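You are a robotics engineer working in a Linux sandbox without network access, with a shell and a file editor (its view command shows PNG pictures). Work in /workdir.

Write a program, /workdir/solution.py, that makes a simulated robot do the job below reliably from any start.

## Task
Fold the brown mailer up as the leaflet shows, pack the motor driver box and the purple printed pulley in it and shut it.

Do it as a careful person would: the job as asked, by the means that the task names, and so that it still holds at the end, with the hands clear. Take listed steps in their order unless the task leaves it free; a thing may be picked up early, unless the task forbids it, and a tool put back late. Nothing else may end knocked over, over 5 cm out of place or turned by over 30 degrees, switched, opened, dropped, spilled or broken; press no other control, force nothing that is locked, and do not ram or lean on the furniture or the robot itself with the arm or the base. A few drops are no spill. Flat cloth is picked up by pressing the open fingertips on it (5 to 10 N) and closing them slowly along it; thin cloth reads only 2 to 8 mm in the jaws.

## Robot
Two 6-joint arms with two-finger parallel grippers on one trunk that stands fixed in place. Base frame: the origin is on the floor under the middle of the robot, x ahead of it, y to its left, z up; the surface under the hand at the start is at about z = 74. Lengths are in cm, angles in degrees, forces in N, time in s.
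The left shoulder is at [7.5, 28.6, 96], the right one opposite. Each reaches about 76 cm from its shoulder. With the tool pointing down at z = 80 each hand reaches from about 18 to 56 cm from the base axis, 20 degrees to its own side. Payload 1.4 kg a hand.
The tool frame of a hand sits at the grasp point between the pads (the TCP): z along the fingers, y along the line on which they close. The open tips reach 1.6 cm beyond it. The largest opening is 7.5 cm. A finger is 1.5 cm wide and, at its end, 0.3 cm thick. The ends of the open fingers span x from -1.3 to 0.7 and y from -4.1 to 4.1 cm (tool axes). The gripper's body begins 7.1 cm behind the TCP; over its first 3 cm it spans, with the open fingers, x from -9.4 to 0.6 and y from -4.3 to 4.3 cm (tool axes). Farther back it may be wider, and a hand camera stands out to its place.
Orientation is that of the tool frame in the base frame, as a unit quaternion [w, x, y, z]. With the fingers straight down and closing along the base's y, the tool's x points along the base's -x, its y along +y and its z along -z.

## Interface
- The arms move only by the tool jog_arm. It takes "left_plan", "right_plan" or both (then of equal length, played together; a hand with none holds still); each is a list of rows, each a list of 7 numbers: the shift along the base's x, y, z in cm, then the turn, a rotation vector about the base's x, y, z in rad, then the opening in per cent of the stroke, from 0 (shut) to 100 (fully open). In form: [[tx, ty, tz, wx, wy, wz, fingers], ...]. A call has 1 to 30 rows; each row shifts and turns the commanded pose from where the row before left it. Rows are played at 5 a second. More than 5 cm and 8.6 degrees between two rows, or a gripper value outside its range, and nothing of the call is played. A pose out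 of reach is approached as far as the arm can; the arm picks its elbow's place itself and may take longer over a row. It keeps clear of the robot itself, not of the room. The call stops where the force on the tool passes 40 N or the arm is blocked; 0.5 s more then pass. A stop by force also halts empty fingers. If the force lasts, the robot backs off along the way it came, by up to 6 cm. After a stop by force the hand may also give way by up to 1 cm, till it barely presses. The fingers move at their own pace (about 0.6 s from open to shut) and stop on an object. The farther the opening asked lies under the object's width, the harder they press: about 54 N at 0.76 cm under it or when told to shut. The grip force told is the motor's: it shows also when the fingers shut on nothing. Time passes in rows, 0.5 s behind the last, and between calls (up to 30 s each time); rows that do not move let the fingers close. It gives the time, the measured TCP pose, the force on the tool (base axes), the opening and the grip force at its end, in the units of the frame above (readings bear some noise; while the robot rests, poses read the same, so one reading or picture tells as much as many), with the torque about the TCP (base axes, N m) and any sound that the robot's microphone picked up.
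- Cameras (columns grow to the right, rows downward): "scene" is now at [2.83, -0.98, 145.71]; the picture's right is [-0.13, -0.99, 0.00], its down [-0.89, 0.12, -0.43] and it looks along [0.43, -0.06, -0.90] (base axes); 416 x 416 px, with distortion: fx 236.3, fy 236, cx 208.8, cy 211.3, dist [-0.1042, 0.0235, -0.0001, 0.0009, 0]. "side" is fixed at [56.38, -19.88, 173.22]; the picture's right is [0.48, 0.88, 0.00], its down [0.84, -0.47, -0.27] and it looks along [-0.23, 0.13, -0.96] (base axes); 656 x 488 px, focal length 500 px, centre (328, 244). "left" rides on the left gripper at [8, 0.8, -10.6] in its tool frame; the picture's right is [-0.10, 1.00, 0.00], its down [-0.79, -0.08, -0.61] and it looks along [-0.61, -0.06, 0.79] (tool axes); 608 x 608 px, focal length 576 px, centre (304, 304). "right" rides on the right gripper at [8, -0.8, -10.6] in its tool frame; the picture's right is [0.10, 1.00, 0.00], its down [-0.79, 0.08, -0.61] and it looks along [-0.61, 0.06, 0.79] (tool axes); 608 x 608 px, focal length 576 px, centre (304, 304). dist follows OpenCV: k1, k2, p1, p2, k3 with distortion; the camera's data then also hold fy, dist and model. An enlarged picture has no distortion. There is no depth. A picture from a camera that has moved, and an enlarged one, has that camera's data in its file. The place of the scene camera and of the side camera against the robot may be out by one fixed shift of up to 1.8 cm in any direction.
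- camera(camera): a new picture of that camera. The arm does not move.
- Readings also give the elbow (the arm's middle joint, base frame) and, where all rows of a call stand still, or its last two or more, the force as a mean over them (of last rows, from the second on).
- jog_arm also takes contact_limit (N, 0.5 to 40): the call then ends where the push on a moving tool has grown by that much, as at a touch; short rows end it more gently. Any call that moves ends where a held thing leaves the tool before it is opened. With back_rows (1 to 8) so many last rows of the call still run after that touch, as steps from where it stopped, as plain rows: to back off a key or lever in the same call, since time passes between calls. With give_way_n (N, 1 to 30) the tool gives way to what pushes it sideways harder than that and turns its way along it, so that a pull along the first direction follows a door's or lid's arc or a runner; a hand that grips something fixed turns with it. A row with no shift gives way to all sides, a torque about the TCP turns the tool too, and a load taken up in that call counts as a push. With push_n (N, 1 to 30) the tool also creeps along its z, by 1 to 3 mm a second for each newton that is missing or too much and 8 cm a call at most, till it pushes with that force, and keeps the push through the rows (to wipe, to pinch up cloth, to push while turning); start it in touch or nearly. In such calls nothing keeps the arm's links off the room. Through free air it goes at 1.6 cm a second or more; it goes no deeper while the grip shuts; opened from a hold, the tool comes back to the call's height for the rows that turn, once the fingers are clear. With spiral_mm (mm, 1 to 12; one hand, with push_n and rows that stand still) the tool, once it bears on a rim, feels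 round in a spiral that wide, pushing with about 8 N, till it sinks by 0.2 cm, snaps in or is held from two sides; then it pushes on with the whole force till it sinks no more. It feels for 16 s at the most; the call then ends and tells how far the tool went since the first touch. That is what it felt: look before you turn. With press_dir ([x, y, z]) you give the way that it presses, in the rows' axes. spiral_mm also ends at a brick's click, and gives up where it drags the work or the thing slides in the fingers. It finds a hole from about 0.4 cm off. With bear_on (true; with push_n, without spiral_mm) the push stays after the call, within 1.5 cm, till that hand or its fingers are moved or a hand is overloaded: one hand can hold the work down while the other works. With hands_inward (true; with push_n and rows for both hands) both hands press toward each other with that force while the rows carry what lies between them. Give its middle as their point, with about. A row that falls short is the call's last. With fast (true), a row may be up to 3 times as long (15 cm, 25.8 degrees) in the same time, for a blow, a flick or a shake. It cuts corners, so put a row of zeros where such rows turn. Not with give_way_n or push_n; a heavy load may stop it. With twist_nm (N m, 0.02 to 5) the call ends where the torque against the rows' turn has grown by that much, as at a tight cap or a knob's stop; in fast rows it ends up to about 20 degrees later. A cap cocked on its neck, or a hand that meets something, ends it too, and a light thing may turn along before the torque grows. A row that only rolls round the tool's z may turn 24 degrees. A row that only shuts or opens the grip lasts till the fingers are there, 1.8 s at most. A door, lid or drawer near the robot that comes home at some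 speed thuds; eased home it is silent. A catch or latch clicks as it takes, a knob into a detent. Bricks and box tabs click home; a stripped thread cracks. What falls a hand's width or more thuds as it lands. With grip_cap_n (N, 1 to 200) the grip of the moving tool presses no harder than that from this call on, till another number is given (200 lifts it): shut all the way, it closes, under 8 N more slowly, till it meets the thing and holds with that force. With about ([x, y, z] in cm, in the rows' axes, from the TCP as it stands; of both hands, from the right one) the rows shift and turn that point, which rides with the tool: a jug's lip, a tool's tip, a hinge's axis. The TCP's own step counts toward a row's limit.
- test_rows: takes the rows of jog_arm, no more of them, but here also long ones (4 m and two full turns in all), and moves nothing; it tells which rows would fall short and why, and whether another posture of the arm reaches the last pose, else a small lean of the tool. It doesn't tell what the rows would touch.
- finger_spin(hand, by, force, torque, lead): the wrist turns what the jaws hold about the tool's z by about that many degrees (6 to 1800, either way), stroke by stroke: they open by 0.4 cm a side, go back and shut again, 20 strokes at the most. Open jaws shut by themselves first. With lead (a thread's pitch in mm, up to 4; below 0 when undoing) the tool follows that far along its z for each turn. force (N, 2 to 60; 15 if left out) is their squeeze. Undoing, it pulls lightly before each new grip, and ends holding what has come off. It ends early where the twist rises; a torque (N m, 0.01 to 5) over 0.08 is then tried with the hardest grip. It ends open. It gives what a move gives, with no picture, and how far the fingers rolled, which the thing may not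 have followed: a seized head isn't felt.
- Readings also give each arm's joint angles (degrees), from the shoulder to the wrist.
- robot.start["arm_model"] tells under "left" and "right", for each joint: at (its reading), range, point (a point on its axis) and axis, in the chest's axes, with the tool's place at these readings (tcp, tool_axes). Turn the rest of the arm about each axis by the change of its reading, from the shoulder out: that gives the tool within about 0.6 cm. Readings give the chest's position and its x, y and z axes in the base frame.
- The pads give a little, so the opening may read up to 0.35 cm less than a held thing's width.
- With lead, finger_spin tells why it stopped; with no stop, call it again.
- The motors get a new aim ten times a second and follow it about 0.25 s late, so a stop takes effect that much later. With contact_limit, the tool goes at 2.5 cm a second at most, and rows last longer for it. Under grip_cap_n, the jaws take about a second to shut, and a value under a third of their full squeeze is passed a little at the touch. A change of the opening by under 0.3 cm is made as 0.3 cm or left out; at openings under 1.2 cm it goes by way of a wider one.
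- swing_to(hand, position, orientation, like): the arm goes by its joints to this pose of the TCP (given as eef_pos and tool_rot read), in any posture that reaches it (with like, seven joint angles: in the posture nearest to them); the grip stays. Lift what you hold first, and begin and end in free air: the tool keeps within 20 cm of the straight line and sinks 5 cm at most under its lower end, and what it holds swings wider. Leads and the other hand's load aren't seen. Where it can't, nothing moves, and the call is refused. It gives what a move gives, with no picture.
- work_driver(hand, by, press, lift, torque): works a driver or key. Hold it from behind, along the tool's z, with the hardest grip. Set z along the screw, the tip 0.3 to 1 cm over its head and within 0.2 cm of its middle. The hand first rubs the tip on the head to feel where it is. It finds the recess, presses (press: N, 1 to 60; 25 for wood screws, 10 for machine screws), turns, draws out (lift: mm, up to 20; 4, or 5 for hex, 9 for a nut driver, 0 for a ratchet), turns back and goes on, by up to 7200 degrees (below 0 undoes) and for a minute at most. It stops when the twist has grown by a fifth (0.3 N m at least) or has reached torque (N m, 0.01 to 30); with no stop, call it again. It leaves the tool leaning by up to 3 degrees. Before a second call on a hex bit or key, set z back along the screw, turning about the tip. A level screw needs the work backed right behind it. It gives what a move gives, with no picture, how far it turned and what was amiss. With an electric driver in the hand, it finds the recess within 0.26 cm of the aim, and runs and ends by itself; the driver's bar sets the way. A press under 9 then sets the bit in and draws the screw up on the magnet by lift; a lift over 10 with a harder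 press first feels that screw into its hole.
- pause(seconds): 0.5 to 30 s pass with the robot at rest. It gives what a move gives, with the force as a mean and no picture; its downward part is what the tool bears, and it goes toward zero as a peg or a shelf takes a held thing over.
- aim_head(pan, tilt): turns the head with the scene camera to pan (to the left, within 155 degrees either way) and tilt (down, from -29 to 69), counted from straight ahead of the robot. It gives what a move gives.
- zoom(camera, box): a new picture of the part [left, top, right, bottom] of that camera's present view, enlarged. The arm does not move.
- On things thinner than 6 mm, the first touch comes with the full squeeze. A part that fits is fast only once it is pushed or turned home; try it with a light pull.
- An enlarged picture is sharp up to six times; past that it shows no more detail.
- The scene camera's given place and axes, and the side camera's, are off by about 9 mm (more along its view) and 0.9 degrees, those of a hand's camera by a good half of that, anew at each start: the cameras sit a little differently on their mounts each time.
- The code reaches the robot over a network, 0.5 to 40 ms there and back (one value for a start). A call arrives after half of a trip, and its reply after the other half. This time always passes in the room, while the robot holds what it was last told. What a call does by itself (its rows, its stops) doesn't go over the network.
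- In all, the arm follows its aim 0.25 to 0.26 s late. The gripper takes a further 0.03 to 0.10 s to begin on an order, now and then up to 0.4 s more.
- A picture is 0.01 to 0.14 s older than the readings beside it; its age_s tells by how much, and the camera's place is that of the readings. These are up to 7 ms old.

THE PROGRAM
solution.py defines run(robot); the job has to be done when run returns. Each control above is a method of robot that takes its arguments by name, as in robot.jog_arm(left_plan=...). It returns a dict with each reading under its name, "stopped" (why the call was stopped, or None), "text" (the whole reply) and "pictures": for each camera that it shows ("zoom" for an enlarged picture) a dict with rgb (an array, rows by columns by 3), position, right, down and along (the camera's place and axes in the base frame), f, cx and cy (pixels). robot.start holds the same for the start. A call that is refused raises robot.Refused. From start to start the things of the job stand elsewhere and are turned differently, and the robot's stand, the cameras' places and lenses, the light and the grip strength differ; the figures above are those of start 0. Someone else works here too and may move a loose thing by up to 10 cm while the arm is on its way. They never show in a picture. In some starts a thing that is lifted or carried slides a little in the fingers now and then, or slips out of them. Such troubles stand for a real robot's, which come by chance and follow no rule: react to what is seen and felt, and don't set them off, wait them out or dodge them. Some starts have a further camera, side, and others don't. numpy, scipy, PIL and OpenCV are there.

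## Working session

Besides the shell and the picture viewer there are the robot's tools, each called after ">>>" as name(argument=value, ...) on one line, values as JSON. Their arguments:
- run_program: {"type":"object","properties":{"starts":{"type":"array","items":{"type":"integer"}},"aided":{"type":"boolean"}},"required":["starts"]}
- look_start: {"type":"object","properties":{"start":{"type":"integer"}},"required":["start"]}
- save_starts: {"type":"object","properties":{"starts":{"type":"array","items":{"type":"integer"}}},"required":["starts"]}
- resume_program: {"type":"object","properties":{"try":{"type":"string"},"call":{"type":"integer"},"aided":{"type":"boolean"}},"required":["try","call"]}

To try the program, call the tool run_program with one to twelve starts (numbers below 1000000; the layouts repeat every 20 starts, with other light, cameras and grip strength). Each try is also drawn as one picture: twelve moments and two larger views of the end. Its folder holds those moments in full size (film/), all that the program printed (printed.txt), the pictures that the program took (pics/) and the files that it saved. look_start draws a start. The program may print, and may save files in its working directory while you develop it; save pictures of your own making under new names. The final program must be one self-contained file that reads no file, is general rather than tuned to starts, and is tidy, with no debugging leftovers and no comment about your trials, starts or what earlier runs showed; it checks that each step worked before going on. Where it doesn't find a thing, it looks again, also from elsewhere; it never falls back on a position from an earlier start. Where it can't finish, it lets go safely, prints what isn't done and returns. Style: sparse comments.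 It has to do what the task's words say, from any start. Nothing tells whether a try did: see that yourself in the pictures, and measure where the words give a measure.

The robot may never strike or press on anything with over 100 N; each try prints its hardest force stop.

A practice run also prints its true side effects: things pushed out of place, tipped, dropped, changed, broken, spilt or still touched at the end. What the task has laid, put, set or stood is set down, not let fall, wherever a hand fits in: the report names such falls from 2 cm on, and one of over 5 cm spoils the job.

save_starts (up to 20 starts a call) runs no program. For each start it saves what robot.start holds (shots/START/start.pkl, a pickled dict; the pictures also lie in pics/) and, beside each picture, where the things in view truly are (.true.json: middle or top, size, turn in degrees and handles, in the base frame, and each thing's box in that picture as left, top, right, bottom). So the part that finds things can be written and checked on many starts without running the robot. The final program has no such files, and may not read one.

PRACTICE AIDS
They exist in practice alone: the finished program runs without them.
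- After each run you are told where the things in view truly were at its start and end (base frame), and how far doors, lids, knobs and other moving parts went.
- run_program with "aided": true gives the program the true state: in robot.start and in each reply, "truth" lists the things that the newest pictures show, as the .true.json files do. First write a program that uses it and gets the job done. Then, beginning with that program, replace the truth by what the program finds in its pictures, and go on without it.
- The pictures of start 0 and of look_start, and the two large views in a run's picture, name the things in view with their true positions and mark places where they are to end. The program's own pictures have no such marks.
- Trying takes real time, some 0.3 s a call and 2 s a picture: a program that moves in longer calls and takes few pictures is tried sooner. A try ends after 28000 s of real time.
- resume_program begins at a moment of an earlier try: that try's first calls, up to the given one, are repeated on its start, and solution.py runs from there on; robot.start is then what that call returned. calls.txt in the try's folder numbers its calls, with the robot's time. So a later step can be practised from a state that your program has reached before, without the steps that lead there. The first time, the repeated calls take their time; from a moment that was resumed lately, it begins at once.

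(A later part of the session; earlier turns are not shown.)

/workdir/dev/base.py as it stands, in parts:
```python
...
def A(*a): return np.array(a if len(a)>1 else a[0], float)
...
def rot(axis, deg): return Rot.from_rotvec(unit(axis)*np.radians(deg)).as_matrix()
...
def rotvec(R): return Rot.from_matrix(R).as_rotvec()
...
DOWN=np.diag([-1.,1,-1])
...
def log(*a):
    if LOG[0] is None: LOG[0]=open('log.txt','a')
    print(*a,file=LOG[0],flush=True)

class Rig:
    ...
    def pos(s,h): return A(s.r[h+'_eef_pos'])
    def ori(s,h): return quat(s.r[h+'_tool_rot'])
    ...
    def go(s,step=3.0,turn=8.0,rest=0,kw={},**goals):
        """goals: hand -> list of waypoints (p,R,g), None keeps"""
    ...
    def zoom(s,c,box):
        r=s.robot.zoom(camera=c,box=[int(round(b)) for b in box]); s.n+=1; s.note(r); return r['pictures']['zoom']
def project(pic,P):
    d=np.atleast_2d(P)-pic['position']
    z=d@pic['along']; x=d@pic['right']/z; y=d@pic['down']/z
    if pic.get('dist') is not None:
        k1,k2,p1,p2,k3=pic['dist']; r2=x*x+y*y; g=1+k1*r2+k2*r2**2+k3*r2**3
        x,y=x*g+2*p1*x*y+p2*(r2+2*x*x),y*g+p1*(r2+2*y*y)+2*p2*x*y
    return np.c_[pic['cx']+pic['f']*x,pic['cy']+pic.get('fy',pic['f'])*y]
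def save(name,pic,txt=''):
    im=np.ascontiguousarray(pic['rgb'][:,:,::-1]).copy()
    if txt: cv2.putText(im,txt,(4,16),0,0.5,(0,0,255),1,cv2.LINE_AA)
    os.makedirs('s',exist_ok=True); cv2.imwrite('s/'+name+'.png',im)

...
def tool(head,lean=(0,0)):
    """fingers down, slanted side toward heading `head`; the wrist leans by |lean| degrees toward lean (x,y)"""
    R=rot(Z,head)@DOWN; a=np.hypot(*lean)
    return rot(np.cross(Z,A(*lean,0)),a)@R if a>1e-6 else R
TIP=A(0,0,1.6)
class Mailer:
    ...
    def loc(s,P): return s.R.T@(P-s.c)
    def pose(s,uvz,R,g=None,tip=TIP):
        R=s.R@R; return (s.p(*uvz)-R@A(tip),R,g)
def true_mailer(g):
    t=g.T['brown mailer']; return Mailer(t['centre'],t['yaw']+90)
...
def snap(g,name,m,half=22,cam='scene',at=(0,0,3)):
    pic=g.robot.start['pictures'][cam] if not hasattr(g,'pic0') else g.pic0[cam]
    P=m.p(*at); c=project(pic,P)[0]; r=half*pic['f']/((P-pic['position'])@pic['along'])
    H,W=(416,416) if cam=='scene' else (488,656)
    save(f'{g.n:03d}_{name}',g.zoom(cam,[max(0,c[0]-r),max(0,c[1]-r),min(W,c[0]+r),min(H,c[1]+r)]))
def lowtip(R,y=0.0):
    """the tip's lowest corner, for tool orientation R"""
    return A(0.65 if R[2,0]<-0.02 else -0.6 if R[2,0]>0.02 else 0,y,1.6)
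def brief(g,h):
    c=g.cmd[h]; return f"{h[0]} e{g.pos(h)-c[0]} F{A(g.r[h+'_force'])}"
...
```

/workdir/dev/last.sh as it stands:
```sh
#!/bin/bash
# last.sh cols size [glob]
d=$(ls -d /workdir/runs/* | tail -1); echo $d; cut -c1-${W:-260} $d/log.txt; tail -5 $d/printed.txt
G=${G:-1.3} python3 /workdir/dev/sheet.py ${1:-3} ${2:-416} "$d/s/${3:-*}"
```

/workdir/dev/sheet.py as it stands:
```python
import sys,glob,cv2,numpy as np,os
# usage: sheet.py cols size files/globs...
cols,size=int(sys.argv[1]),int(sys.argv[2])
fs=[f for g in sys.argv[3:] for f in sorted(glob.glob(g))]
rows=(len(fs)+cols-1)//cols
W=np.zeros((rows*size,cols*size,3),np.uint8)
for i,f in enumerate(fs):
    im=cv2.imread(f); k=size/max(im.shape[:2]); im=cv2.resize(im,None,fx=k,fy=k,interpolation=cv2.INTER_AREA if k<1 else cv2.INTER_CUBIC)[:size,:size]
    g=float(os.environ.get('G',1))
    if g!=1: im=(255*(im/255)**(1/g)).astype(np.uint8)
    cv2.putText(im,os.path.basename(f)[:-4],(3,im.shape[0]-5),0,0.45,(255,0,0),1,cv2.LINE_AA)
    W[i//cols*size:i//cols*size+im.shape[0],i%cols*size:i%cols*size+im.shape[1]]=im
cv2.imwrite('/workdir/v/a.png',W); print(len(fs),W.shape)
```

```bash
cd /workdir; dev/last.sh 4 330
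```

```text
/workdir/runs/014_start7
z0 -0.08729029210644512
r e[ 0.   -1.33  0.18] F[-1.6 -3.1  0.8]
3 r e[ 0.04 -1.09 -0.62] F[ 2.  -2.2 -1.6] M[36.5, 7.0, 74.1] -90.0 tilt0 
10 r e[ 0.   -1.2  -0.58] F[-2.3 -2.2  0.5] M[36.5, 7.0, 74.1] -90.0 tilt0 rinwa=2 rouwa=4 rwato=3
20 r e[ 0.06 -1.32 -0.81] F[ 2.  -2.   0.1] M[36.5, 7.0, 74.1] -90.0 tilt0 rinwa=6 rouwa=8 rwato=7
25 r e[ 0.08 -1.41 -0.93] F[ 6.1 -0.9 -1.2] M[36.5, 7.0, 74.1] -90.0 tilt0 rinwa=8 rouwa=9 rwato=9
free M[36.5, 7.0, 74.1] -90.0 tilt0 
free M[36.5, 7.0, 74.1] -90.0 tilt0 
under r e[ 1.1  -1.43  0.4 ] F[  1.6 -10.2   5.4] M[36.5, 7.0, 74.1] -90.0 tilt0 
10 r e[ 0.61 -1.92 -1.38] F[  1.9 -10.4  -1.4] M[36.5, 7.0, 74.1] -90.0 tilt0 
20 r e[-0.04 -0.08 -0.67] F[ 2.  -0.8 -0.9] M[36.5, 7.0, 74.1] -90.0 tilt0 
30 r e[ 0.   -0.09 -0.57] F[ 1.2  0.  -0.8] M[36.5, 7.0, 74.1] -90.0 tilt0 
40 r e[-0.02 -0.11 -0.38] F[ 0.4 -0.6 -1.1] M[36.5, 7.0, 74.1] -90.0 tilt0 
50 r e[-0.16 -0.09 -0.13] F[ 2.2  0.2 -1.7] M[36.5, 7.0, 74.1] -90.0 tilt0 
60 r e[-0.23 -0.03 -0.19] F[ 5.2 -1.3 -2.2] M[36.5, 7.0, 74.1] -90.0 tilt0 
free M[36.5, 7.0, 74.1] -90.0 tilt0 
under r e[-0.09 -0.12 -0.04] F[ 1.4 -0.3 -1.3] M[36.5, 7.0, 74.1] -90.0 tilt0 
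60 r e[-0.22 -0.06 -0.21] F[ 1.  -0.6 -1. ] M[36.5, 7.0, 74.1] -90.0 tilt0 
   free M[36.5, 7.0, 74.1] -90.0 tilt0 
90 r e[-0.31 -0.16 -0.2 ] F[ 0.  -0.9 -1.2] M[36.5, 7.0, 74.1] -90.0 tilt0 
   free M[36.5, 7.0, 74.1] -90.0 tilt0 
120 r e[-0.11 -0.05  0.13] F[-0.4 -1.9  1.4] M[36.5, 7.0, 74.1] -90.0 tilt0 
   free M[36.6, 7.0, 74.1] -90.0 tilt0 
150 r e[-0.09 -0.1   0.19] F[-1.  -1.   1.8] M[36.6, 7.0, 74.1] -90.0 tilt0 
   free M[36.6, 6.9, 74.1] -90.0 tilt0 
   free M[36.6, 6.9, 74.1] -90.0 tilt0 
   free M[36.6, 6.9, 74.1] -90.0 tilt0 
7 (660, 1320, 3)
```

View /workdir/v/a.png

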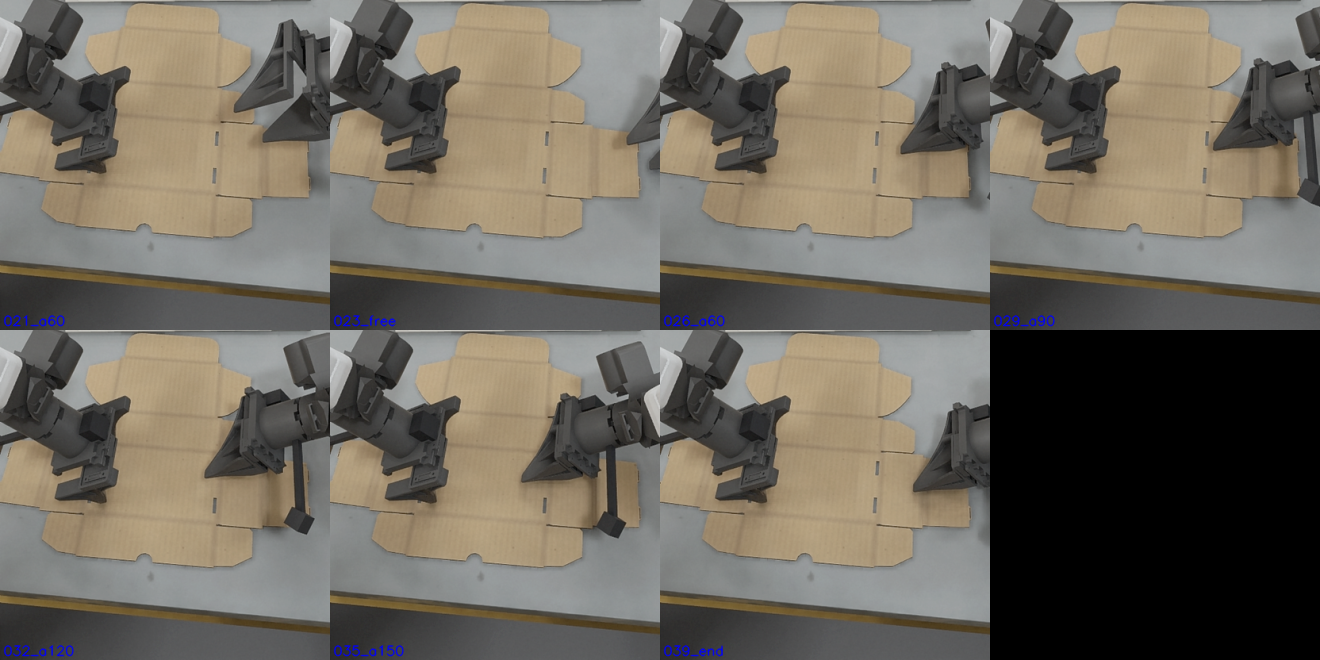

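```bash
cd /workdir; cat > solution.py <<'E'
import sys; sys.path.insert(0,'/workdir/dev')
from base import *
def ang(g): return [g.T['right '+n]['now'] for n in('outer wall','wall top','inner wall')]
def run(robot):
    g=Rig(robot); m=true_mailer(g)
    L=tool(-90,(0,35)); tl=lowtip(L)
    g.go(left=m.pose((0,14,14),L,100),right=m.pose((0,-22,10),tool(0,(0,-10)),100))
    g.go(left=m.pose((0,7,3),L,100,tl))
    g.go(left=m.pose((0,7,-1.7),L,100,tl),step=1)
    def O(th,s=0,y=0): return rot(Z,y)@rot(X,th)@rot(Y,s)@DOWN
    V={'roll':(0,[(5,0,0),(5,0,0),(35,0,0),(60,0,0)]),
       'roll2':(0,[(15,0,0),(15,0,0),(45,0,0),(65,0,0)]),
       'ratA':(0.6,[(10,0,-10),(10,0,-10),(15,30,-10),(50,30,20)]),
       'ratB':(-0.6,[(10,0,10),(10,0,10),(15,-30,10),(50,-30,-20)]),
       'cornA':(0.6,[(15,-20,-10),(15,-20,-10),(35,-20,-10),(60,-20,-10)]),
       'cornB':(-0.6,[(15,20,10),(15,20,10),(35,20,10),(60,20,10)]),
       'flat0':(0,[(0,0,0),(0,0,0),(20,0,0),(55,0,0)]),
       }
    for name,(tx,seq) in V.items():
        m=true_mailer(g); tr=A(tx,-3.85,1.6)
        P=lambda v,z,k:m.pose((0,v,z),O(*seq[k]),100,tr)
        g.go(right=[P(-25,4,0),P(-22.3,2,0)])
        g.go(right=P(-22.3,-.8,0),step=1)
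        z0=m.loc(g.pos('right')+g.ori('right')@tr)[2]
        g.go(right=[P(-22.3,z0-.3,0),P(-19.8,z0-.3,0)],step=0.6); log('==',name,round(z0,2),brief(g,'right'))
        g.go(right=P(-19.8,z0+2.5,1),step=0.5); log(brief(g,'right'),ang(g))
        g.go(right=P(-19.8,z0+2.8,2),turn=6); log(brief(g,'right'),ang(g))
        save(f'{g.n:03d}_{name}',g.zoom('right',[80,200,200,320]))
        g.go(right=P(-20,z0+3,3),turn=6); log(brief(g,'right'),ang(g))
        save(f'{g.n:03d}_{name}',g.zoom('right',[80,200,200,320]))
        g.go(right=P(-19,z0+3,3),step=0.5); log(brief(g,'right'),ang(g))
        g.go(right=P(-25,z0+3,3)); log(ang(g))
E
```

```text
(no output)
```

>>> run_program(starts=[7], aided=true)

```text
start 7: the program ran to its end; ended at 90 s after 73 calls; force stops 0; side effects: post box is still touched; picture: runs/015_start7/film.png
truly, at the start (base frame, cm): brown mailer middle [36.4, 7.1, 74.1], turned -90.0 degrees; motor driver box middle [51.8, 38.2, 74.9], turned -108.0 degrees; brown mailer inside top [36.8, 7.1, 74.3], turned -90.0 degrees; purple printed pulley middle [47.6, -22.8, 74.8], turned -163.0 degrees; teal t-shirt middle [61.9, -42.0, 77.5], its own corners (two of the hem, then the upper outer ends) [[53.8, -41.6, 74.2], [61.4, -39.7, 74.1], [63.5, -51.9, 74.1], [55.8, -34.7, 74.3]], the middle of its top edge [71.1, -47.3, 74.2], 17% lying open; napkin middle [59.6, 53.8, 76.2], its own corners [[49.9, 55.8, 75.0], [54.1, 45.5, 74.1], [56.6, 46.9, 74.1], [70.3, 63.3, 74.1]], 23% lying open; brown mailer left inner wall middle [36.4, 25.9, 74.1], turned to 0.0 degrees (shut 90.0, open 0.0); brown mailer left wall top middle [36.4, 22.7, 74.1], turned to 0.0 degrees (shut 90.0, open 0.0); brown mailer right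 inner wall middle [36.4, -11.7, 74.1], turned to 0.0 degrees (shut 90.0, open 0.0); brown mailer left outer wall middle [36.4, 19.4, 74.1], turned to -0.0 degrees (shut 90.0, open 0.0); brown mailer right wall top middle [36.4, -8.5, 74.1], turned to 0.0 degrees (shut 90.0, open 0.0); brown mailer left front ear middle [28.2, 18.5, 74.1], turned to -0.0 degrees (shut 90.0, open 0.0)
truly, at the end (base frame, cm): brown mailer middle [36.6, 6.9, 74.1], turned -89.0 degrees; motor driver box middle [51.8, 38.2, 74.9], turned -108.0 degrees; brown mailer inside top [37.0, 6.9, 74.3], turned -89.0 degrees; purple printed pulley middle [47.6, -22.8, 74.8], turned -163.0 degrees; brown mailer left outer wall middle [36.5, 19.2, 74.2], turned to 0.0 degrees (shut 90.0, open 0.0); brown mailer right inner wall middle [36.8, -12.0, 74.2], turned to 0.7 degrees (shut 90.0, open 0.0); brown mailer left wall top middle [36.5, 22.4, 74.2], turned to -0.0 degrees (shut 90.0, open 0.0); brown mailer left back ear middle [44.8, 18.3, 74.2], turned to 0.0 degrees (shut 90.0, open 0.0); brown mailer left front ear middle [28.3, 18.2, 74.2], turned to 0.0 degrees (shut 90.0, open 0.0); brown mailer right wall top middle [36.8, -8.7, 74.2], turned to 0.6 degrees (shut 90.0, open 0.0); brown mailer back wall middle [45.0, 6.9, 74.2], turned to 0.0 degrees (shut 90.0, open 0.0); brown mailer front wall middle [28.3, 6.8, 74.2], turned to 0.0 degrees (shut 90.0, open 0.0); brown mailer left inner wall middle [36.5, 25.7, 74.2], turned to -0.0 degrees (shut 90.0, open 0.0); brown mailer right outer wall middle [36.8, -5.4, 74.2], turned to 0.0 degrees (shut 90.0, open 0.0); brown mailer right back ear middle [45.0, -4.4, 74.2], turned to 0.0 degrees (shut 90.0, open 0.0); brown mailer right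 front ear middle [28.5, -4.6, 74.2], turned to 0.0 degrees (shut 90.0, open 0.0)
truly, parts that move: brown mailer left inner wall turns from 90 (shut) to 0 (open) degrees: 0 at the start, 0 to 0 on the way, -0 at the end; brown mailer left wall top turns from 90 (shut) to 0 (open) degrees: 0 at the start, 0 to 0 on the way, -0 at the end; brown mailer right inner wall turns from 90 (shut) to 0 (open) degrees: 0 at the start, 0 to 7.7 on the way, 0.7 at the end; brown mailer left outer wall turns from 90 (shut) to 0 (open) degrees: -0 at the start, -0 to -0 on the way, 0 at the end; brown mailer right wall top turns from 90 (shut) to 0 (open) degrees: 0 at the start, 0 to 8.3 on the way, 0.6 at the end; brown mailer left front ear turns from 90 (shut) to 0 (open) degrees: -0 at the start, -0 to -0 on the way, 0 at the end; brown mailer right outer wall turns from 90 (shut) to 0 (open) degrees: -0 at the start, -0 to 10.8 on the way, 0 at the end; brown mailer left back ear turns from 90 (shut) to 0 (open) degrees: 0 at the start, 0 to 0 on the way, 0 at the end
```

```bash
cd /workdir; dev/last.sh 6 240
```

```text
/workdir/runs/015_start7
== roll -0.14 r e[ 0.1  -1.1   0.35] F[-0.3 -3.9  2.2]
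r e[-0.05 -0.82 -0.48] F[ 0.1 -0.3 -2. ] [0.0, 0.8, 0.9]
r e[-0.12  0.02 -0.14] F[ 0.1  0.7 -0.5] [0.0, 0.8, 0.9]
r e[0.01 0.06 0.17] F[-4.3  1.3  1.6] [0.0, 0.8, 0.9]
r e[ 0.2  -0.1   0.18] F[ 2.3 -1.4 -0.4] [0.0, 0.8, 0.9]
[0.0, 0.8, 0.9]
== roll2 -0.02 r e[ 0.01 -1.47  0.13] F[-1.5 -3.1  4.2]
r e[-0.1  -0.96 -0.63] F[ 0.6 -1.2 -1.2] [6.4, 3.4, 3.0]
r e[ 0.07 -0.49 -0.26] F[ 3.8 -0.9 -1. ] [9.3, 5.7, 5.0]
r e[-0.07 -0.03 -0.14] F[ 2.5 -0.2 -0.6] [9.7, 5.8, 5.1]
r e[ 0.07 -0.27 -0.25] F[-0.9  0.1  0.1] [10.5, 5.7, 5.0]
[0.0, 0.4, 0.6]
== ratA -0.06 r e[-0.04 -1.17  0.17] F[-6.  -4.5  4.1]
r e[-0.   -1.02 -0.57] F[ 0.3 -2.2 -1.6] [6.4, 3.5, 3.0]
r e[-0.3  -0.96 -0.12] F[-7.9 -3.5  0.6] [8.7, 5.8, 5.1]
   !! 38.8 None ['right hand out of reach, approached as far as the arm can: row 5 (row 5: joint 4 at its end (1 is at the shoulder); short by 0.2 cm and 3.0 degrees)']
r e[ 0.65 -0.12 -1.22] F[-5.  -3.   0.8] [8.9, 6.6, 6.0]
r e[ 0.89 -0.24 -1.29] F[-3.4 -3.2  0.4] [10.8, 8.3, 7.7]
[0.0, 0.6, 0.7]
== ratB 0.03 r e[ 0.52 -0.55  0.08] F[-0.3 -3.2  2.9]
r e[ 0.31  0.39 -1.05] F[ 0.4  0.2 -2.1] [-0.0, 0.2, 0.3]
r e[ 0.39  0.64 -0.87] F[ 2.7  0.  -1.5] [-0.0, 0.2, 0.3]
r e[ 0.36  0.81 -0.57] F[-0.2  1.5  4.5] [0.0, 0.2, 0.3]
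r e[ 0.34  0.65 -0.62] F[-0.7 -0.3  0.8] [0.0, 0.2, 0.3]
[0.0, 0.2, 0.3]
== cornA 0.06 r e[ 0.35 -1.37 -0.  ] F[-3.1 -5.5 11.5]
r e[ 0.37 -1.12 -1.27] F[ 1.  -3.5 -0.9] [4.2, 2.6, 2.2]
r e[ 0.5  -1.18 -1.66] F[ 4.7 -0.6 -2.2] [2.3, 2.8, 2.5]
r e[ 0.48 -0.43 -1.46] F[ 0.6 -2.5  2. ] [5.5, 4.9, 4.5]
r e[ 0.8  -0.5  -1.17] F[-0.6 -4.4  1.4] [7.4, 7.6, 7.2]
[0.0, 0.7, 0.9]
== cornB 0.0 r e[ 0.29 -0.6  -0.25] F[-2.4 -3.6  2.6]
r e[ 0.21  0.26 -1.09] F[ 0.9  0.3 -1.3] [0.0, 0.6, 0.7]
r e[ 0.18  0.63 -0.75] F[-6.3 -0.7  1.1] [0.0, 0.6, 0.7]
r e[ 0.27  0.7  -0.58] F[-6.6  1.1  1.7] [0.0, 0.6, 0.7]
r e[ 0.29  0.46 -0.54] F[-3.9 -0.7  0.4] [0.0, 0.6, 0.7]
[0.0, 0.6, 0.7]
== flat0 1.17 r e[ 0.16 -0.52  0.16] F[-1.7 -4.   3.1]
r e[ 0.18  0.37 -1.05] F[ 1.1  0.9 -1.5] [-0.0, 0.6, 0.7]
r e[ 0.18  0.71 -0.69] F[-3.1 -0.6  0.6] [0.0, 0.6, 0.7]
r e[ 0.36  0.59 -0.41] F[1.8 0.3 1.9] [0.0, 0.6, 0.7]
r e[ 0.34  0.65 -0.38] F[ 0.1  0.2 -0.2] [0.0, 0.6, 0.7]
[0.0, 0.6, 0.7]
14 (720, 1440, 3)
```

View /workdir/v/a.png

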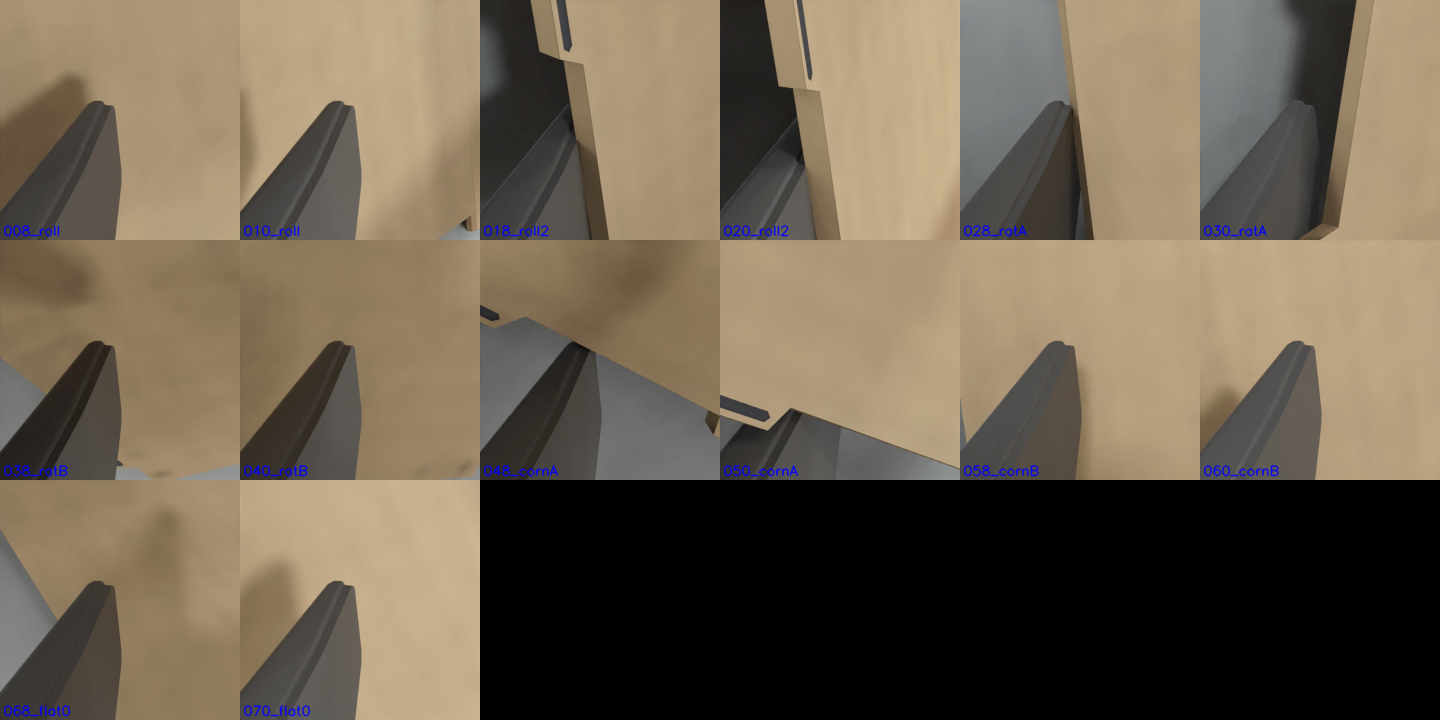

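```bash
cd /workdir; cat > solution.py <<'E'
import sys; sys.path.insert(0,'/workdir/dev')
from base import *
def ang(g): return [g.T['right '+n]['now'] for n in('outer wall','wall top','inner wall')]
def run(robot):
    g=Rig(robot); m=true_mailer(g)
    L=tool(-90,(0,35)); tl=lowtip(L)
    g.go(left=m.pose((0,14,14),L,100),right=m.pose((0,-22,10),tool(0,(0,-10)),100))
    g.go(left=m.pose((0,7,3),L,100,tl))
    g.go(left=m.pose((0,7,-1.7),L,100,tl),step=1)
    def O(th,s=0,y=0): return rot(Z,y)@rot(X,th)@rot(Y,s)@DOWN
    tx,seq=(0.6,[(15,-15,-10),(15,-15,-10),(35,-15,-10),(55,-10,-5)])
    for k in range(4):
        m=true_mailer(g); tr=A(tx,-3.85,1.6)
        P=lambda v,z,k:m.pose((0,v,z),O(*seq[k]),100,tr)
        g.go(right=[P(-25,4,0),P(-22.3,2,0)])
        g.go(right=P(-22.3,-.8,0),step=1)
        z0=m.loc(g.pos('right')+g.ori('right')@tr)[2]
        g.go(right=[P(-22.3,z0-.3,0),P(-19.6,z0-.3,0)],step=0.6); log('==',round(z0,2),brief(g,'right'))
        g.go(right=[P(-19.7,z0+1.5,1),P(-19.7,z0+2.3,2),P(-19.7,z0+3,3),P(-18.5,z0+3,3)],step=0.5,turn=6); log(brief(g,'right'),ang(g))
        if ang(g)[0]>3: break
    R=O(55)
    arc=lambda r,a,g_=100,t=tr:m.pose((0,-9.33-r*np.cos(np.radians(a)),r*np.sin(np.radians(a))),R,g_,t)
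    for top in (30,45,60,75):
        g.go(right=[arc(9.2,a) for a in range(15,top+1,15)],step=0.8); log(top,brief(g,'right'),ang(g))
        g.go(right=[arc(9.2,a) for a in range(top,0,-15)]+[arc(9.2,3)],step=1); log('   free',ang(g))
    snap(g,'a',m)
    g.go(right=[arc(15,5),arc(15,5,0,TIP)],rest=3); log('   free',ang(g))
    g.go(right=[arc(5,15,0,TIP)],step=1); log('under',brief(g,'right'),ang(g))
    for top in (45,60,75,90,105,120,135,150):
        g.go(right=[arc(5,a,0,TIP) for a in range(15,top+1,15)],step=1); log(top,brief(g,'right'),ang(g))
        if top%30==0: snap(g,f'a{top}',m)
        g.go(right=[arc(5,a,0,TIP) for a in range(top,14,-15)],step=1.2); log('   free',ang(g))
    g.go(right=arc(5,15,0,TIP),rest=28); log('   free',ang(g))
    robot.pause(seconds=20)
    g.go(right=arc(5,15,0,TIP),rest=1); log('   free',ang(g));snap(g,'end',m)
E
```

```text
(no output)
```

>>> run_program(starts=[7], aided=true)

```text
start 7: the program ran to its end; ended at 125 s after 46 calls; force stops 0; side effects: post box is still touched; picture: runs/016_start7/film.png
truly, at the start (base frame, cm): brown mailer middle [36.4, 7.1, 74.1], turned -90.0 degrees; motor driver box middle [51.8, 38.2, 74.9], turned -108.0 degrees; brown mailer inside top [36.8, 7.1, 74.3], turned -90.0 degrees; purple printed pulley middle [47.6, -22.8, 74.8], turned -163.0 degrees; teal t-shirt middle [61.9, -42.0, 77.5], its own corners (two of the hem, then the upper outer ends) [[53.8, -41.6, 74.2], [61.4, -39.7, 74.1], [63.5, -51.9, 74.1], [55.8, -34.7, 74.3]], the middle of its top edge [71.1, -47.3, 74.2], 17% lying open; napkin middle [59.6, 53.8, 76.2], its own corners [[49.9, 55.8, 75.0], [54.1, 45.5, 74.1], [56.6, 46.9, 74.1], [70.3, 63.3, 74.1]], 23% lying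 open; brown mailer left inner wall middle [36.4, 25.9, 74.1], turned to 0.0 degrees (shut 90.0, open 0.0); brown mailer left wall top middle [36.4, 22.7, 74.1], turned to 0.0 degrees (shut 90.0, open 0.0); brown mailer right inner wall middle [36.4, -11.7, 74.1], turned to 0.0 degrees (shut 90.0, open 0.0); brown mailer left outer wall middle [36.4, 19.4, 74.1], turned to -0.0 degrees (shut 90.0, open 0.0); brown mailer right wall top middle [36.4, -8.5, 74.1], turned to 0.0 degrees (shut 90.0, open 0.0); brown mailer left front ear middle [28.2, 18.5, 74.1], turned to -0.0 degrees (shut 90.0, open 0.0)
truly, at the end (base frame, cm): brown mailer middle [36.6, 6.9, 74.1], turned -89.0 degrees; motor driver box middle [51.8, 38.2, 74.9], turned -108.0 degrees; brown mailer inside top [37.0, 6.9, 74.3], turned -89.0 degrees; purple printed pulley middle [47.6, -22.8, 74.8], turned -163.0 degrees; brown mailer left outer wall middle [36.5, 19.2, 74.2], turned to 0.0 degrees (shut 90.0, open 0.0); brown mailer right outer wall middle [36.8, -3.2, 77.0], turned to 76.1 degrees (shut 90.0, open 0.0); brown mailer right wall top middle [36.8, -4.0, 80.2], turned to 1.2 degrees (shut 90.0, open 0.0); brown mailer left wall top middle [36.5, 22.5, 74.2], turned to -0.0 degrees (shut 90.0, open 0.0); brown mailer right inner wall middle [36.8, -4.6, 83.4], turned to 1.0 degrees (shut 90.0, open 0.0); brown mailer right front ear middle [28.6, -4.6, 74.2], turned to 0.0 degrees (shut 90.0, open 0.0); brown mailer left back ear middle [44.7, 18.3, 74.2], turned to 0.0 degrees (shut 90.0, open 0.0); brown mailer left front ear middle [28.3, 18.1, 74.2], turned to 0.0 degrees (shut 90.0, open 0.0); brown mailer right back ear middle [45.0, -4.4, 74.2], turned to 0.0 degrees (shut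 90.0, open 0.0); brown mailer back wall middle [45.0, 7.0, 74.1], turned to 0.0 degrees (shut 90.0, open 0.0); brown mailer left inner wall middle [36.5, 25.7, 74.2], turned to -0.0 degrees (shut 90.0, open 0.0); brown mailer front wall middle [28.3, 6.8, 74.2], turned to 0.0 degrees (shut 90.0, open 0.0)
truly, parts that move: brown mailer left inner wall turns from 90 (shut) to 0 (open) degrees: 0 at the start, 0 to 0 on the way, -0 at the end; brown mailer left wall top turns from 90 (shut) to 0 (open) degrees: 0 at the start, 0 to 0 on the way, -0 at the end; brown mailer right inner wall turns from 90 (shut) to 0 (open) degrees: 0 at the start, -3.3 to 7.8 on the way, 1 at the end; brown mailer left outer wall turns from 90 (shut) to 0 (open) degrees: -0 at the start, -0 to -0 on the way, 0 at the end; brown mailer right wall top turns from 90 (shut) to 0 (open) degrees: 0 at the start, -3.7 to 8.8 on the way, 1.2 at the end; brown mailer left front ear turns from 90 (shut) to 0 (open) degrees: -0 at the start, -0 to -0 on the way, 0 at the end; brown mailer right outer wall turns from 90 (shut) to 0 (open) degrees: -0 at the start, -0 to 141.3 on the way, 76.1 at the end; brown mailer left back ear turns from 90 (shut) to 0 (open) degrees: 0 at the start, 0 to 0 on the way, 0 at the end
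```

```bash
cd /workdir; dev/last.sh 3 330
```

```text
/workdir/runs/016_start7
== 0.12 r e[ 0.13 -2.03  0.04] F[-1.7 -6.4  5.9]
r e[-0.05 -0.09  0.06] F[ 0.7 -0.3 -1.6] [0.1, 0.8, 0.9]
== 0.11 r e[ 0.07 -1.97  0.06] F[-2.1 -4.4  4.8]
r e[-0.05 -0.33 -0.32] F[ 0.6 -1.   3.3] [12.1, 6.9, 6.1]
30 r e[-0.22 -0.4  -0.78] F[-0.1 -1.2 -2.3] [17.3, 8.8, 7.8]
   free [7.7, 3.4, 3.2]
45 r e[-0.23 -0.54 -0.97] F[ 0.2 -1.2 -0.7] [31.2, 7.5, 6.2]
   free [11.8, 1.3, 1.3]
60 r e[-0.18 -0.5  -0.87] F[-0.7 -1.8 -2.2] [49.1, 5.1, 4.2]
   free [21.2, 1.3, 1.4]
75 r e[-0.23 -0.42 -0.68] F[-0.2 -1.9 -1.2] [67.8, 3.2, 2.0]
   free [30.8, 1.3, 1.4]
   free [24.9, 0.1, 0.3]
under r e[-0.02 -0.48 -0.22] F[ 2.8 -3.5 -1.4] [34.5, 1.0, 0.9]
45 r e[ 0.02 -0.14 -0.49] F[ 2.5 -0.8 -1.1] [46.3, 1.9, 1.5]
   free [37.3, 1.9, 1.5]
60 r e[-0.13 -0.28 -0.49] F[ 0.1 -0.3 -1.8] [51.6, 2.7, 2.2]
   free [36.9, 2.6, 2.2]
75 r e[-0.15 -0.75 -0.65] F[-1.  -4.  -0.6] [61.3, -3.7, -3.3]
   free [37.2, 1.7, 1.3]
90 r e[-0.24 -0.59 -0.64] F[-1.2 -2.8  0.6] [82.4, -0.3, -0.5]
   free [38.9, 0.3, 0.1]
105 r e[-0.04 -0.45 -0.31] F[-1.7 -2.2  1.5] [103.1, 1.3, 1.0]
   free [49.4, 1.3, 1.0]
120 r e[-0.01 -0.42 -0.17] F[-0.7 -2.9  2.1] [121.9, 1.3, 1.0]
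   free [60.2, 1.3, 1.0]
135 r e[-0.06 -0.47  0.04] F[-2.4 -4.1  2.3] [138.7, 1.3, 1.0]
   free [69.9, 1.2, 1.0]
150 r e[-0.18 -1.06  0.83] F[ -5.5 -12.2  10. ] [141.3, 1.2, 1.0]
   free [76.1, 1.2, 1.0]
   free [76.1, 1.2, 1.0]
   free [76.1, 1.2, 1.0]
6 (660, 990, 3)
```

View /workdir/v/a.png

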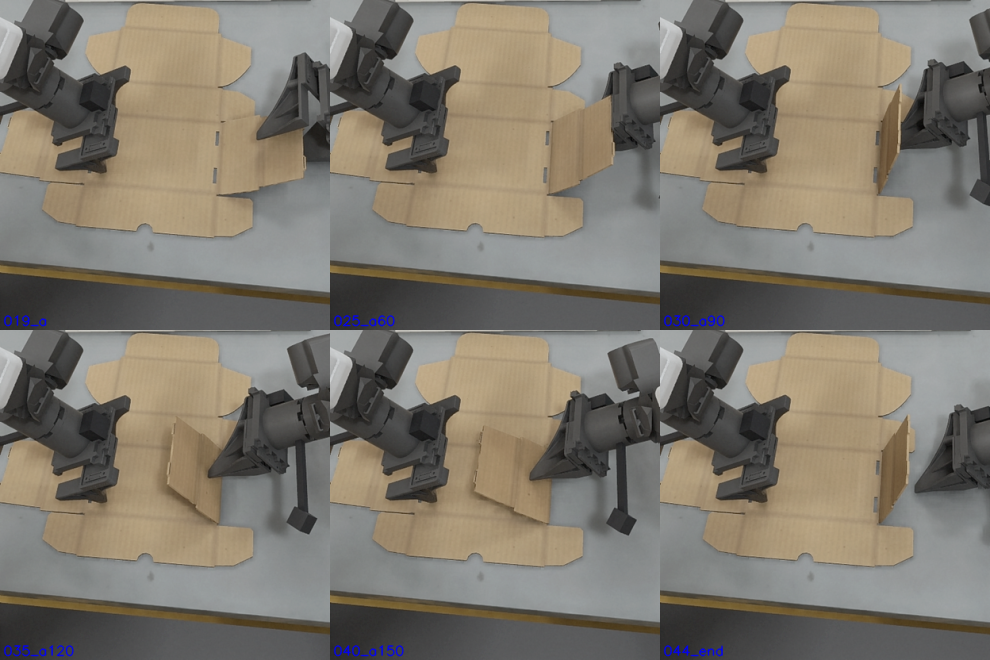

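```bash
cd /workdir
cat > solution.py <<'E'
import sys; sys.path.insert(0,'/workdir/dev')
from base import *
import pickle
def run(robot):
    g=Rig(robot); m=true_mailer(g); sc=robot.start['pictures']['scene']; D=[]
    for u in (-4,8,20):
        for v in (-14,0,14):
            c=project(sc,m.p(u,v,0))[0]; D.append(g.zoom('scene',[c[0]-34,c[1]-34,c[0]+34,c[1]+34]))
    pickle.dump(D,open('D.pkl','wb'))
    def reach(h,goals):
        rows=[]; c=g.cmd[h]
        for p,R in goals:
            rows.append([*map(float,p-c[0]),*map(float,rotvec(R@c[1].T)),0.]); c=(p,R)
        return robot.test_rows(**{h+'_plan':rows})['text']
    for head,lean in ((90,(0,0)),(90,(-20,0)),(90,(-45,0)),(90,(-60,0)),(0,(0,0)),(0,(0,-45))):
        for z in (75.6,80):
            R=tool(head,lean)
            log(head,lean,z,reach('right',[(A(40,-10,z),R),(A(5,-10,z),R)])[28:150])
E
```

```text
(no output)
```

>>> run_program(starts=[7], aided=true)

```text
start 7: the program ran to its end; ended at 0 s after 21 calls; force stops 0; side effects: none; picture: runs/017_start7/film.png
truly, at the start (base frame, cm): brown mailer middle [36.4, 7.1, 74.1], turned -90.0 degrees; motor driver box middle [51.8, 38.2, 74.9], turned -108.0 degrees; brown mailer inside top [36.8, 7.1, 74.3], turned -90.0 degrees; purple printed pulley middle [47.6, -22.8, 74.8], turned -163.0 degrees; teal t-shirt middle [61.9, -42.0, 77.5], its own corners (two of the hem, then the upper outer ends) [[53.8, -41.6, 74.2], [61.4, -39.7, 74.1], [63.5, -51.9, 74.1], [55.8, -34.7, 74.3]], the middle of its top edge [71.1, -47.3, 74.2], 17% lying open; napkin middle [59.6, 53.8, 76.2], its own corners [[49.9, 55.8, 75.0], [54.1, 45.5, 74.1], [56.6, 46.9, 74.1], [70.3, 63.3, 74.1]], 23% lying open; brown mailer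 left inner wall middle [36.4, 25.9, 74.1], turned to 0.0 degrees (shut 90.0, open 0.0); brown mailer left wall top middle [36.4, 22.7, 74.1], turned to 0.0 degrees (shut 90.0, open 0.0); brown mailer right inner wall middle [36.4, -11.7, 74.1], turned to 0.0 degrees (shut 90.0, open 0.0); brown mailer left outer wall middle [36.4, 19.4, 74.1], turned to -0.0 degrees (shut 90.0, open 0.0); brown mailer right wall top middle [36.4, -8.5, 74.1], turned to 0.0 degrees (shut 90.0, open 0.0); brown mailer left front ear middle [28.2, 18.5, 74.1], turned to -0.0 degrees (shut 90.0, open 0.0)
truly, at the end (base frame, cm): brown mailer middle [36.4, 7.1, 74.1], turned -90.0 degrees; motor driver box middle [51.8, 38.2, 74.9], turned -108.0 degrees; brown mailer inside top [36.8, 7.1, 74.3], turned -90.0 degrees; purple printed pulley middle [47.6, -22.8, 74.8], turned -163.0 degrees; teal t-shirt middle [61.9, -42.0, 77.5], its own corners (two of the hem, then the upper outer ends) [[53.8, -41.6, 74.2], [61.4, -39.7, 74.1], [63.5, -51.9, 74.1], [55.8, -34.7, 74.3]], the middle of its top edge [71.1, -47.3, 74.2], 17% lying open; napkin middle [59.6, 53.8, 76.2], its own corners [[49.9, 55.8, 75.0], [54.1, 45.5, 74.1], [56.6, 46.9, 74.1], [70.3, 63.3, 74.1]], 23% lying open; brown mailer left inner wall middle [36.4, 25.9, 74.1], turned to 0.0 degrees (shut 90.0, open 0.0); brown mailer left wall top middle [36.4, 22.7, 74.1], turned to 0.0 degrees (shut 90.0, open 0.0); brown mailer right inner wall middle [36.4, -11.7, 74.1], turned to 0.0 degrees (shut 90.0, open 0.0); brown mailer left outer wall middle [36.4, 19.4, 74.1], turned to -0.0 degrees (shut 90.0, open 0.0); brown mailer right wall top middle [36.4, -8.5, 74.1], turned to 0.0 degrees (shut 90.0, open 0.0); brown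 mailer left front ear middle [28.2, 18.5, 74.1], turned to -0.0 degrees (shut 90.0, open 0.0)
truly, parts that move: brown mailer left inner wall turns from 90 (shut) to 0 (open) degrees: 0 at the start, 0 to 0 on the way, 0 at the end; brown mailer left wall top turns from 90 (shut) to 0 (open) degrees: 0 at the start, 0 to 0 on the way, 0 at the end; brown mailer right inner wall turns from 90 (shut) to 0 (open) degrees: 0 at the start, 0 to 0 on the way, 0 at the end; brown mailer left outer wall turns from 90 (shut) to 0 (open) degrees: -0 at the start, -0 to -0 on the way, -0 at the end; brown mailer right wall top turns from 90 (shut) to 0 (open) degrees: 0 at the start, 0 to 0 on the way, 0 at the end; brown mailer left front ear turns from 90 (shut) to 0 (open) degrees: -0 at the start, -0 to -0 on the way, -0 at the end
```

```bash
cd /workdir; d=$(ls -d runs/*|tail -1); cat $d/log.txt; python3 - <<E
import sys; sys.path.insert(0,'dev')
from base import *
import pickle
D=pickle.load(open('$d/D.pkl','rb')); m=Mailer((36.4,7.1),0); K=30
vv,uu=np.meshgrid(np.arange(24*K,-24*K,-1)/K,np.arange(30*K,-14*K,-1)/K)
P=m.c+np.stack([uu,vv,0*uu+.28],-1).reshape(-1,3)
acc=np.zeros(uu.shape+(3,)); w=np.zeros(uu.shape)
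for p in D:
    q=project(p,P).reshape(uu.shape+(2,)).astype(np.float32)-0.5
    im=cv2.remap(p['rgb'],q[...,0],q[...,1],cv2.INTER_CUBIC); k=np.clip(200-np.abs(q-208).max(-1),0,None)**4
    acc+=im*k[...,None]; w+=k
im=(acc/np.maximum(w,1e-9)[...,None]).astype(np.uint8)[:,:,::-1].copy(); cv2.imwrite('v/ortho.png',im)
im=np.clip(im*1.4,0,255).astype(np.uint8)
for u in range(-14,30):
    for v in range(-23,24):
        cv2.circle(im,((24-v)*K,(30-u)*K),2 if u%5==0 and v%5==0 else 1,(0,0,255) if u%5==0 or v%5==0 else (255,0,0),-1)
cv2.imwrite('v/a.png',im)
E
```

```text
90 (0, 0) 75.6  row 2 (row 2: the arm would meet the robot's body; short by 18.0 cm and 0.0 degrees; no clear posture reaches the last po
90 (0, 0) 80  row 2 (row 2: the arm would meet the robot's body; short by 18.0 cm and 0.0 degrees; no clear posture reaches the last po
90 (-20, 0) 75.6  row 2 (row 2: the arm would meet the robot's body; short by 19.9 cm and 0.0 degrees; no clear posture reaches the last po
90 (-20, 0) 80  row 2 (row 2: the arm would meet the robot's body; short by 19.9 cm and 0.0 degrees; no clear posture reaches the last po
90 (-45, 0) 75.6  row 2 (row 2: the arm would meet the robot's body; short by 25.5 cm and 0.0 degrees; no clear posture reaches the last po
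90 (-45, 0) 80  row 2 (row 2: the arm would meet the robot's body; short by 21.2 cm and 0.0 degrees; no clear posture reaches the last po
90 (-60, 0) 75.6  row 2 (row 2: the arm would meet the robot's body; short by 31.6 cm and 0.0 degrees; no clear posture reaches the last po
90 (-60, 0) 80  row 2 (row 2: the arm would meet the robot's body; short by 27.1 cm and 0.0 degrees; no clear posture reaches the last po
0 (0, 0) 75.6  row 2 (row 2: the arm would meet the robot's body; short by 12.3 cm and 0.0 degrees; no clear posture reaches the last po
0 (0, 0) 80  row 2 (row 2: the arm would meet the robot's body; short by 12.3 cm and 0.0 degrees; no clear posture reaches the last po
0 (0, -45) 75.6  row 2 (row 2: the arm would meet the robot's body; short by 21.7 cm and 0.0 degrees; no clear posture reaches the last po
0 (0, -45) 80  row 2 (row 2: the arm would meet the robot's body; short by 14.0 cm and 0.0 degrees; no clear posture reaches the last po
```

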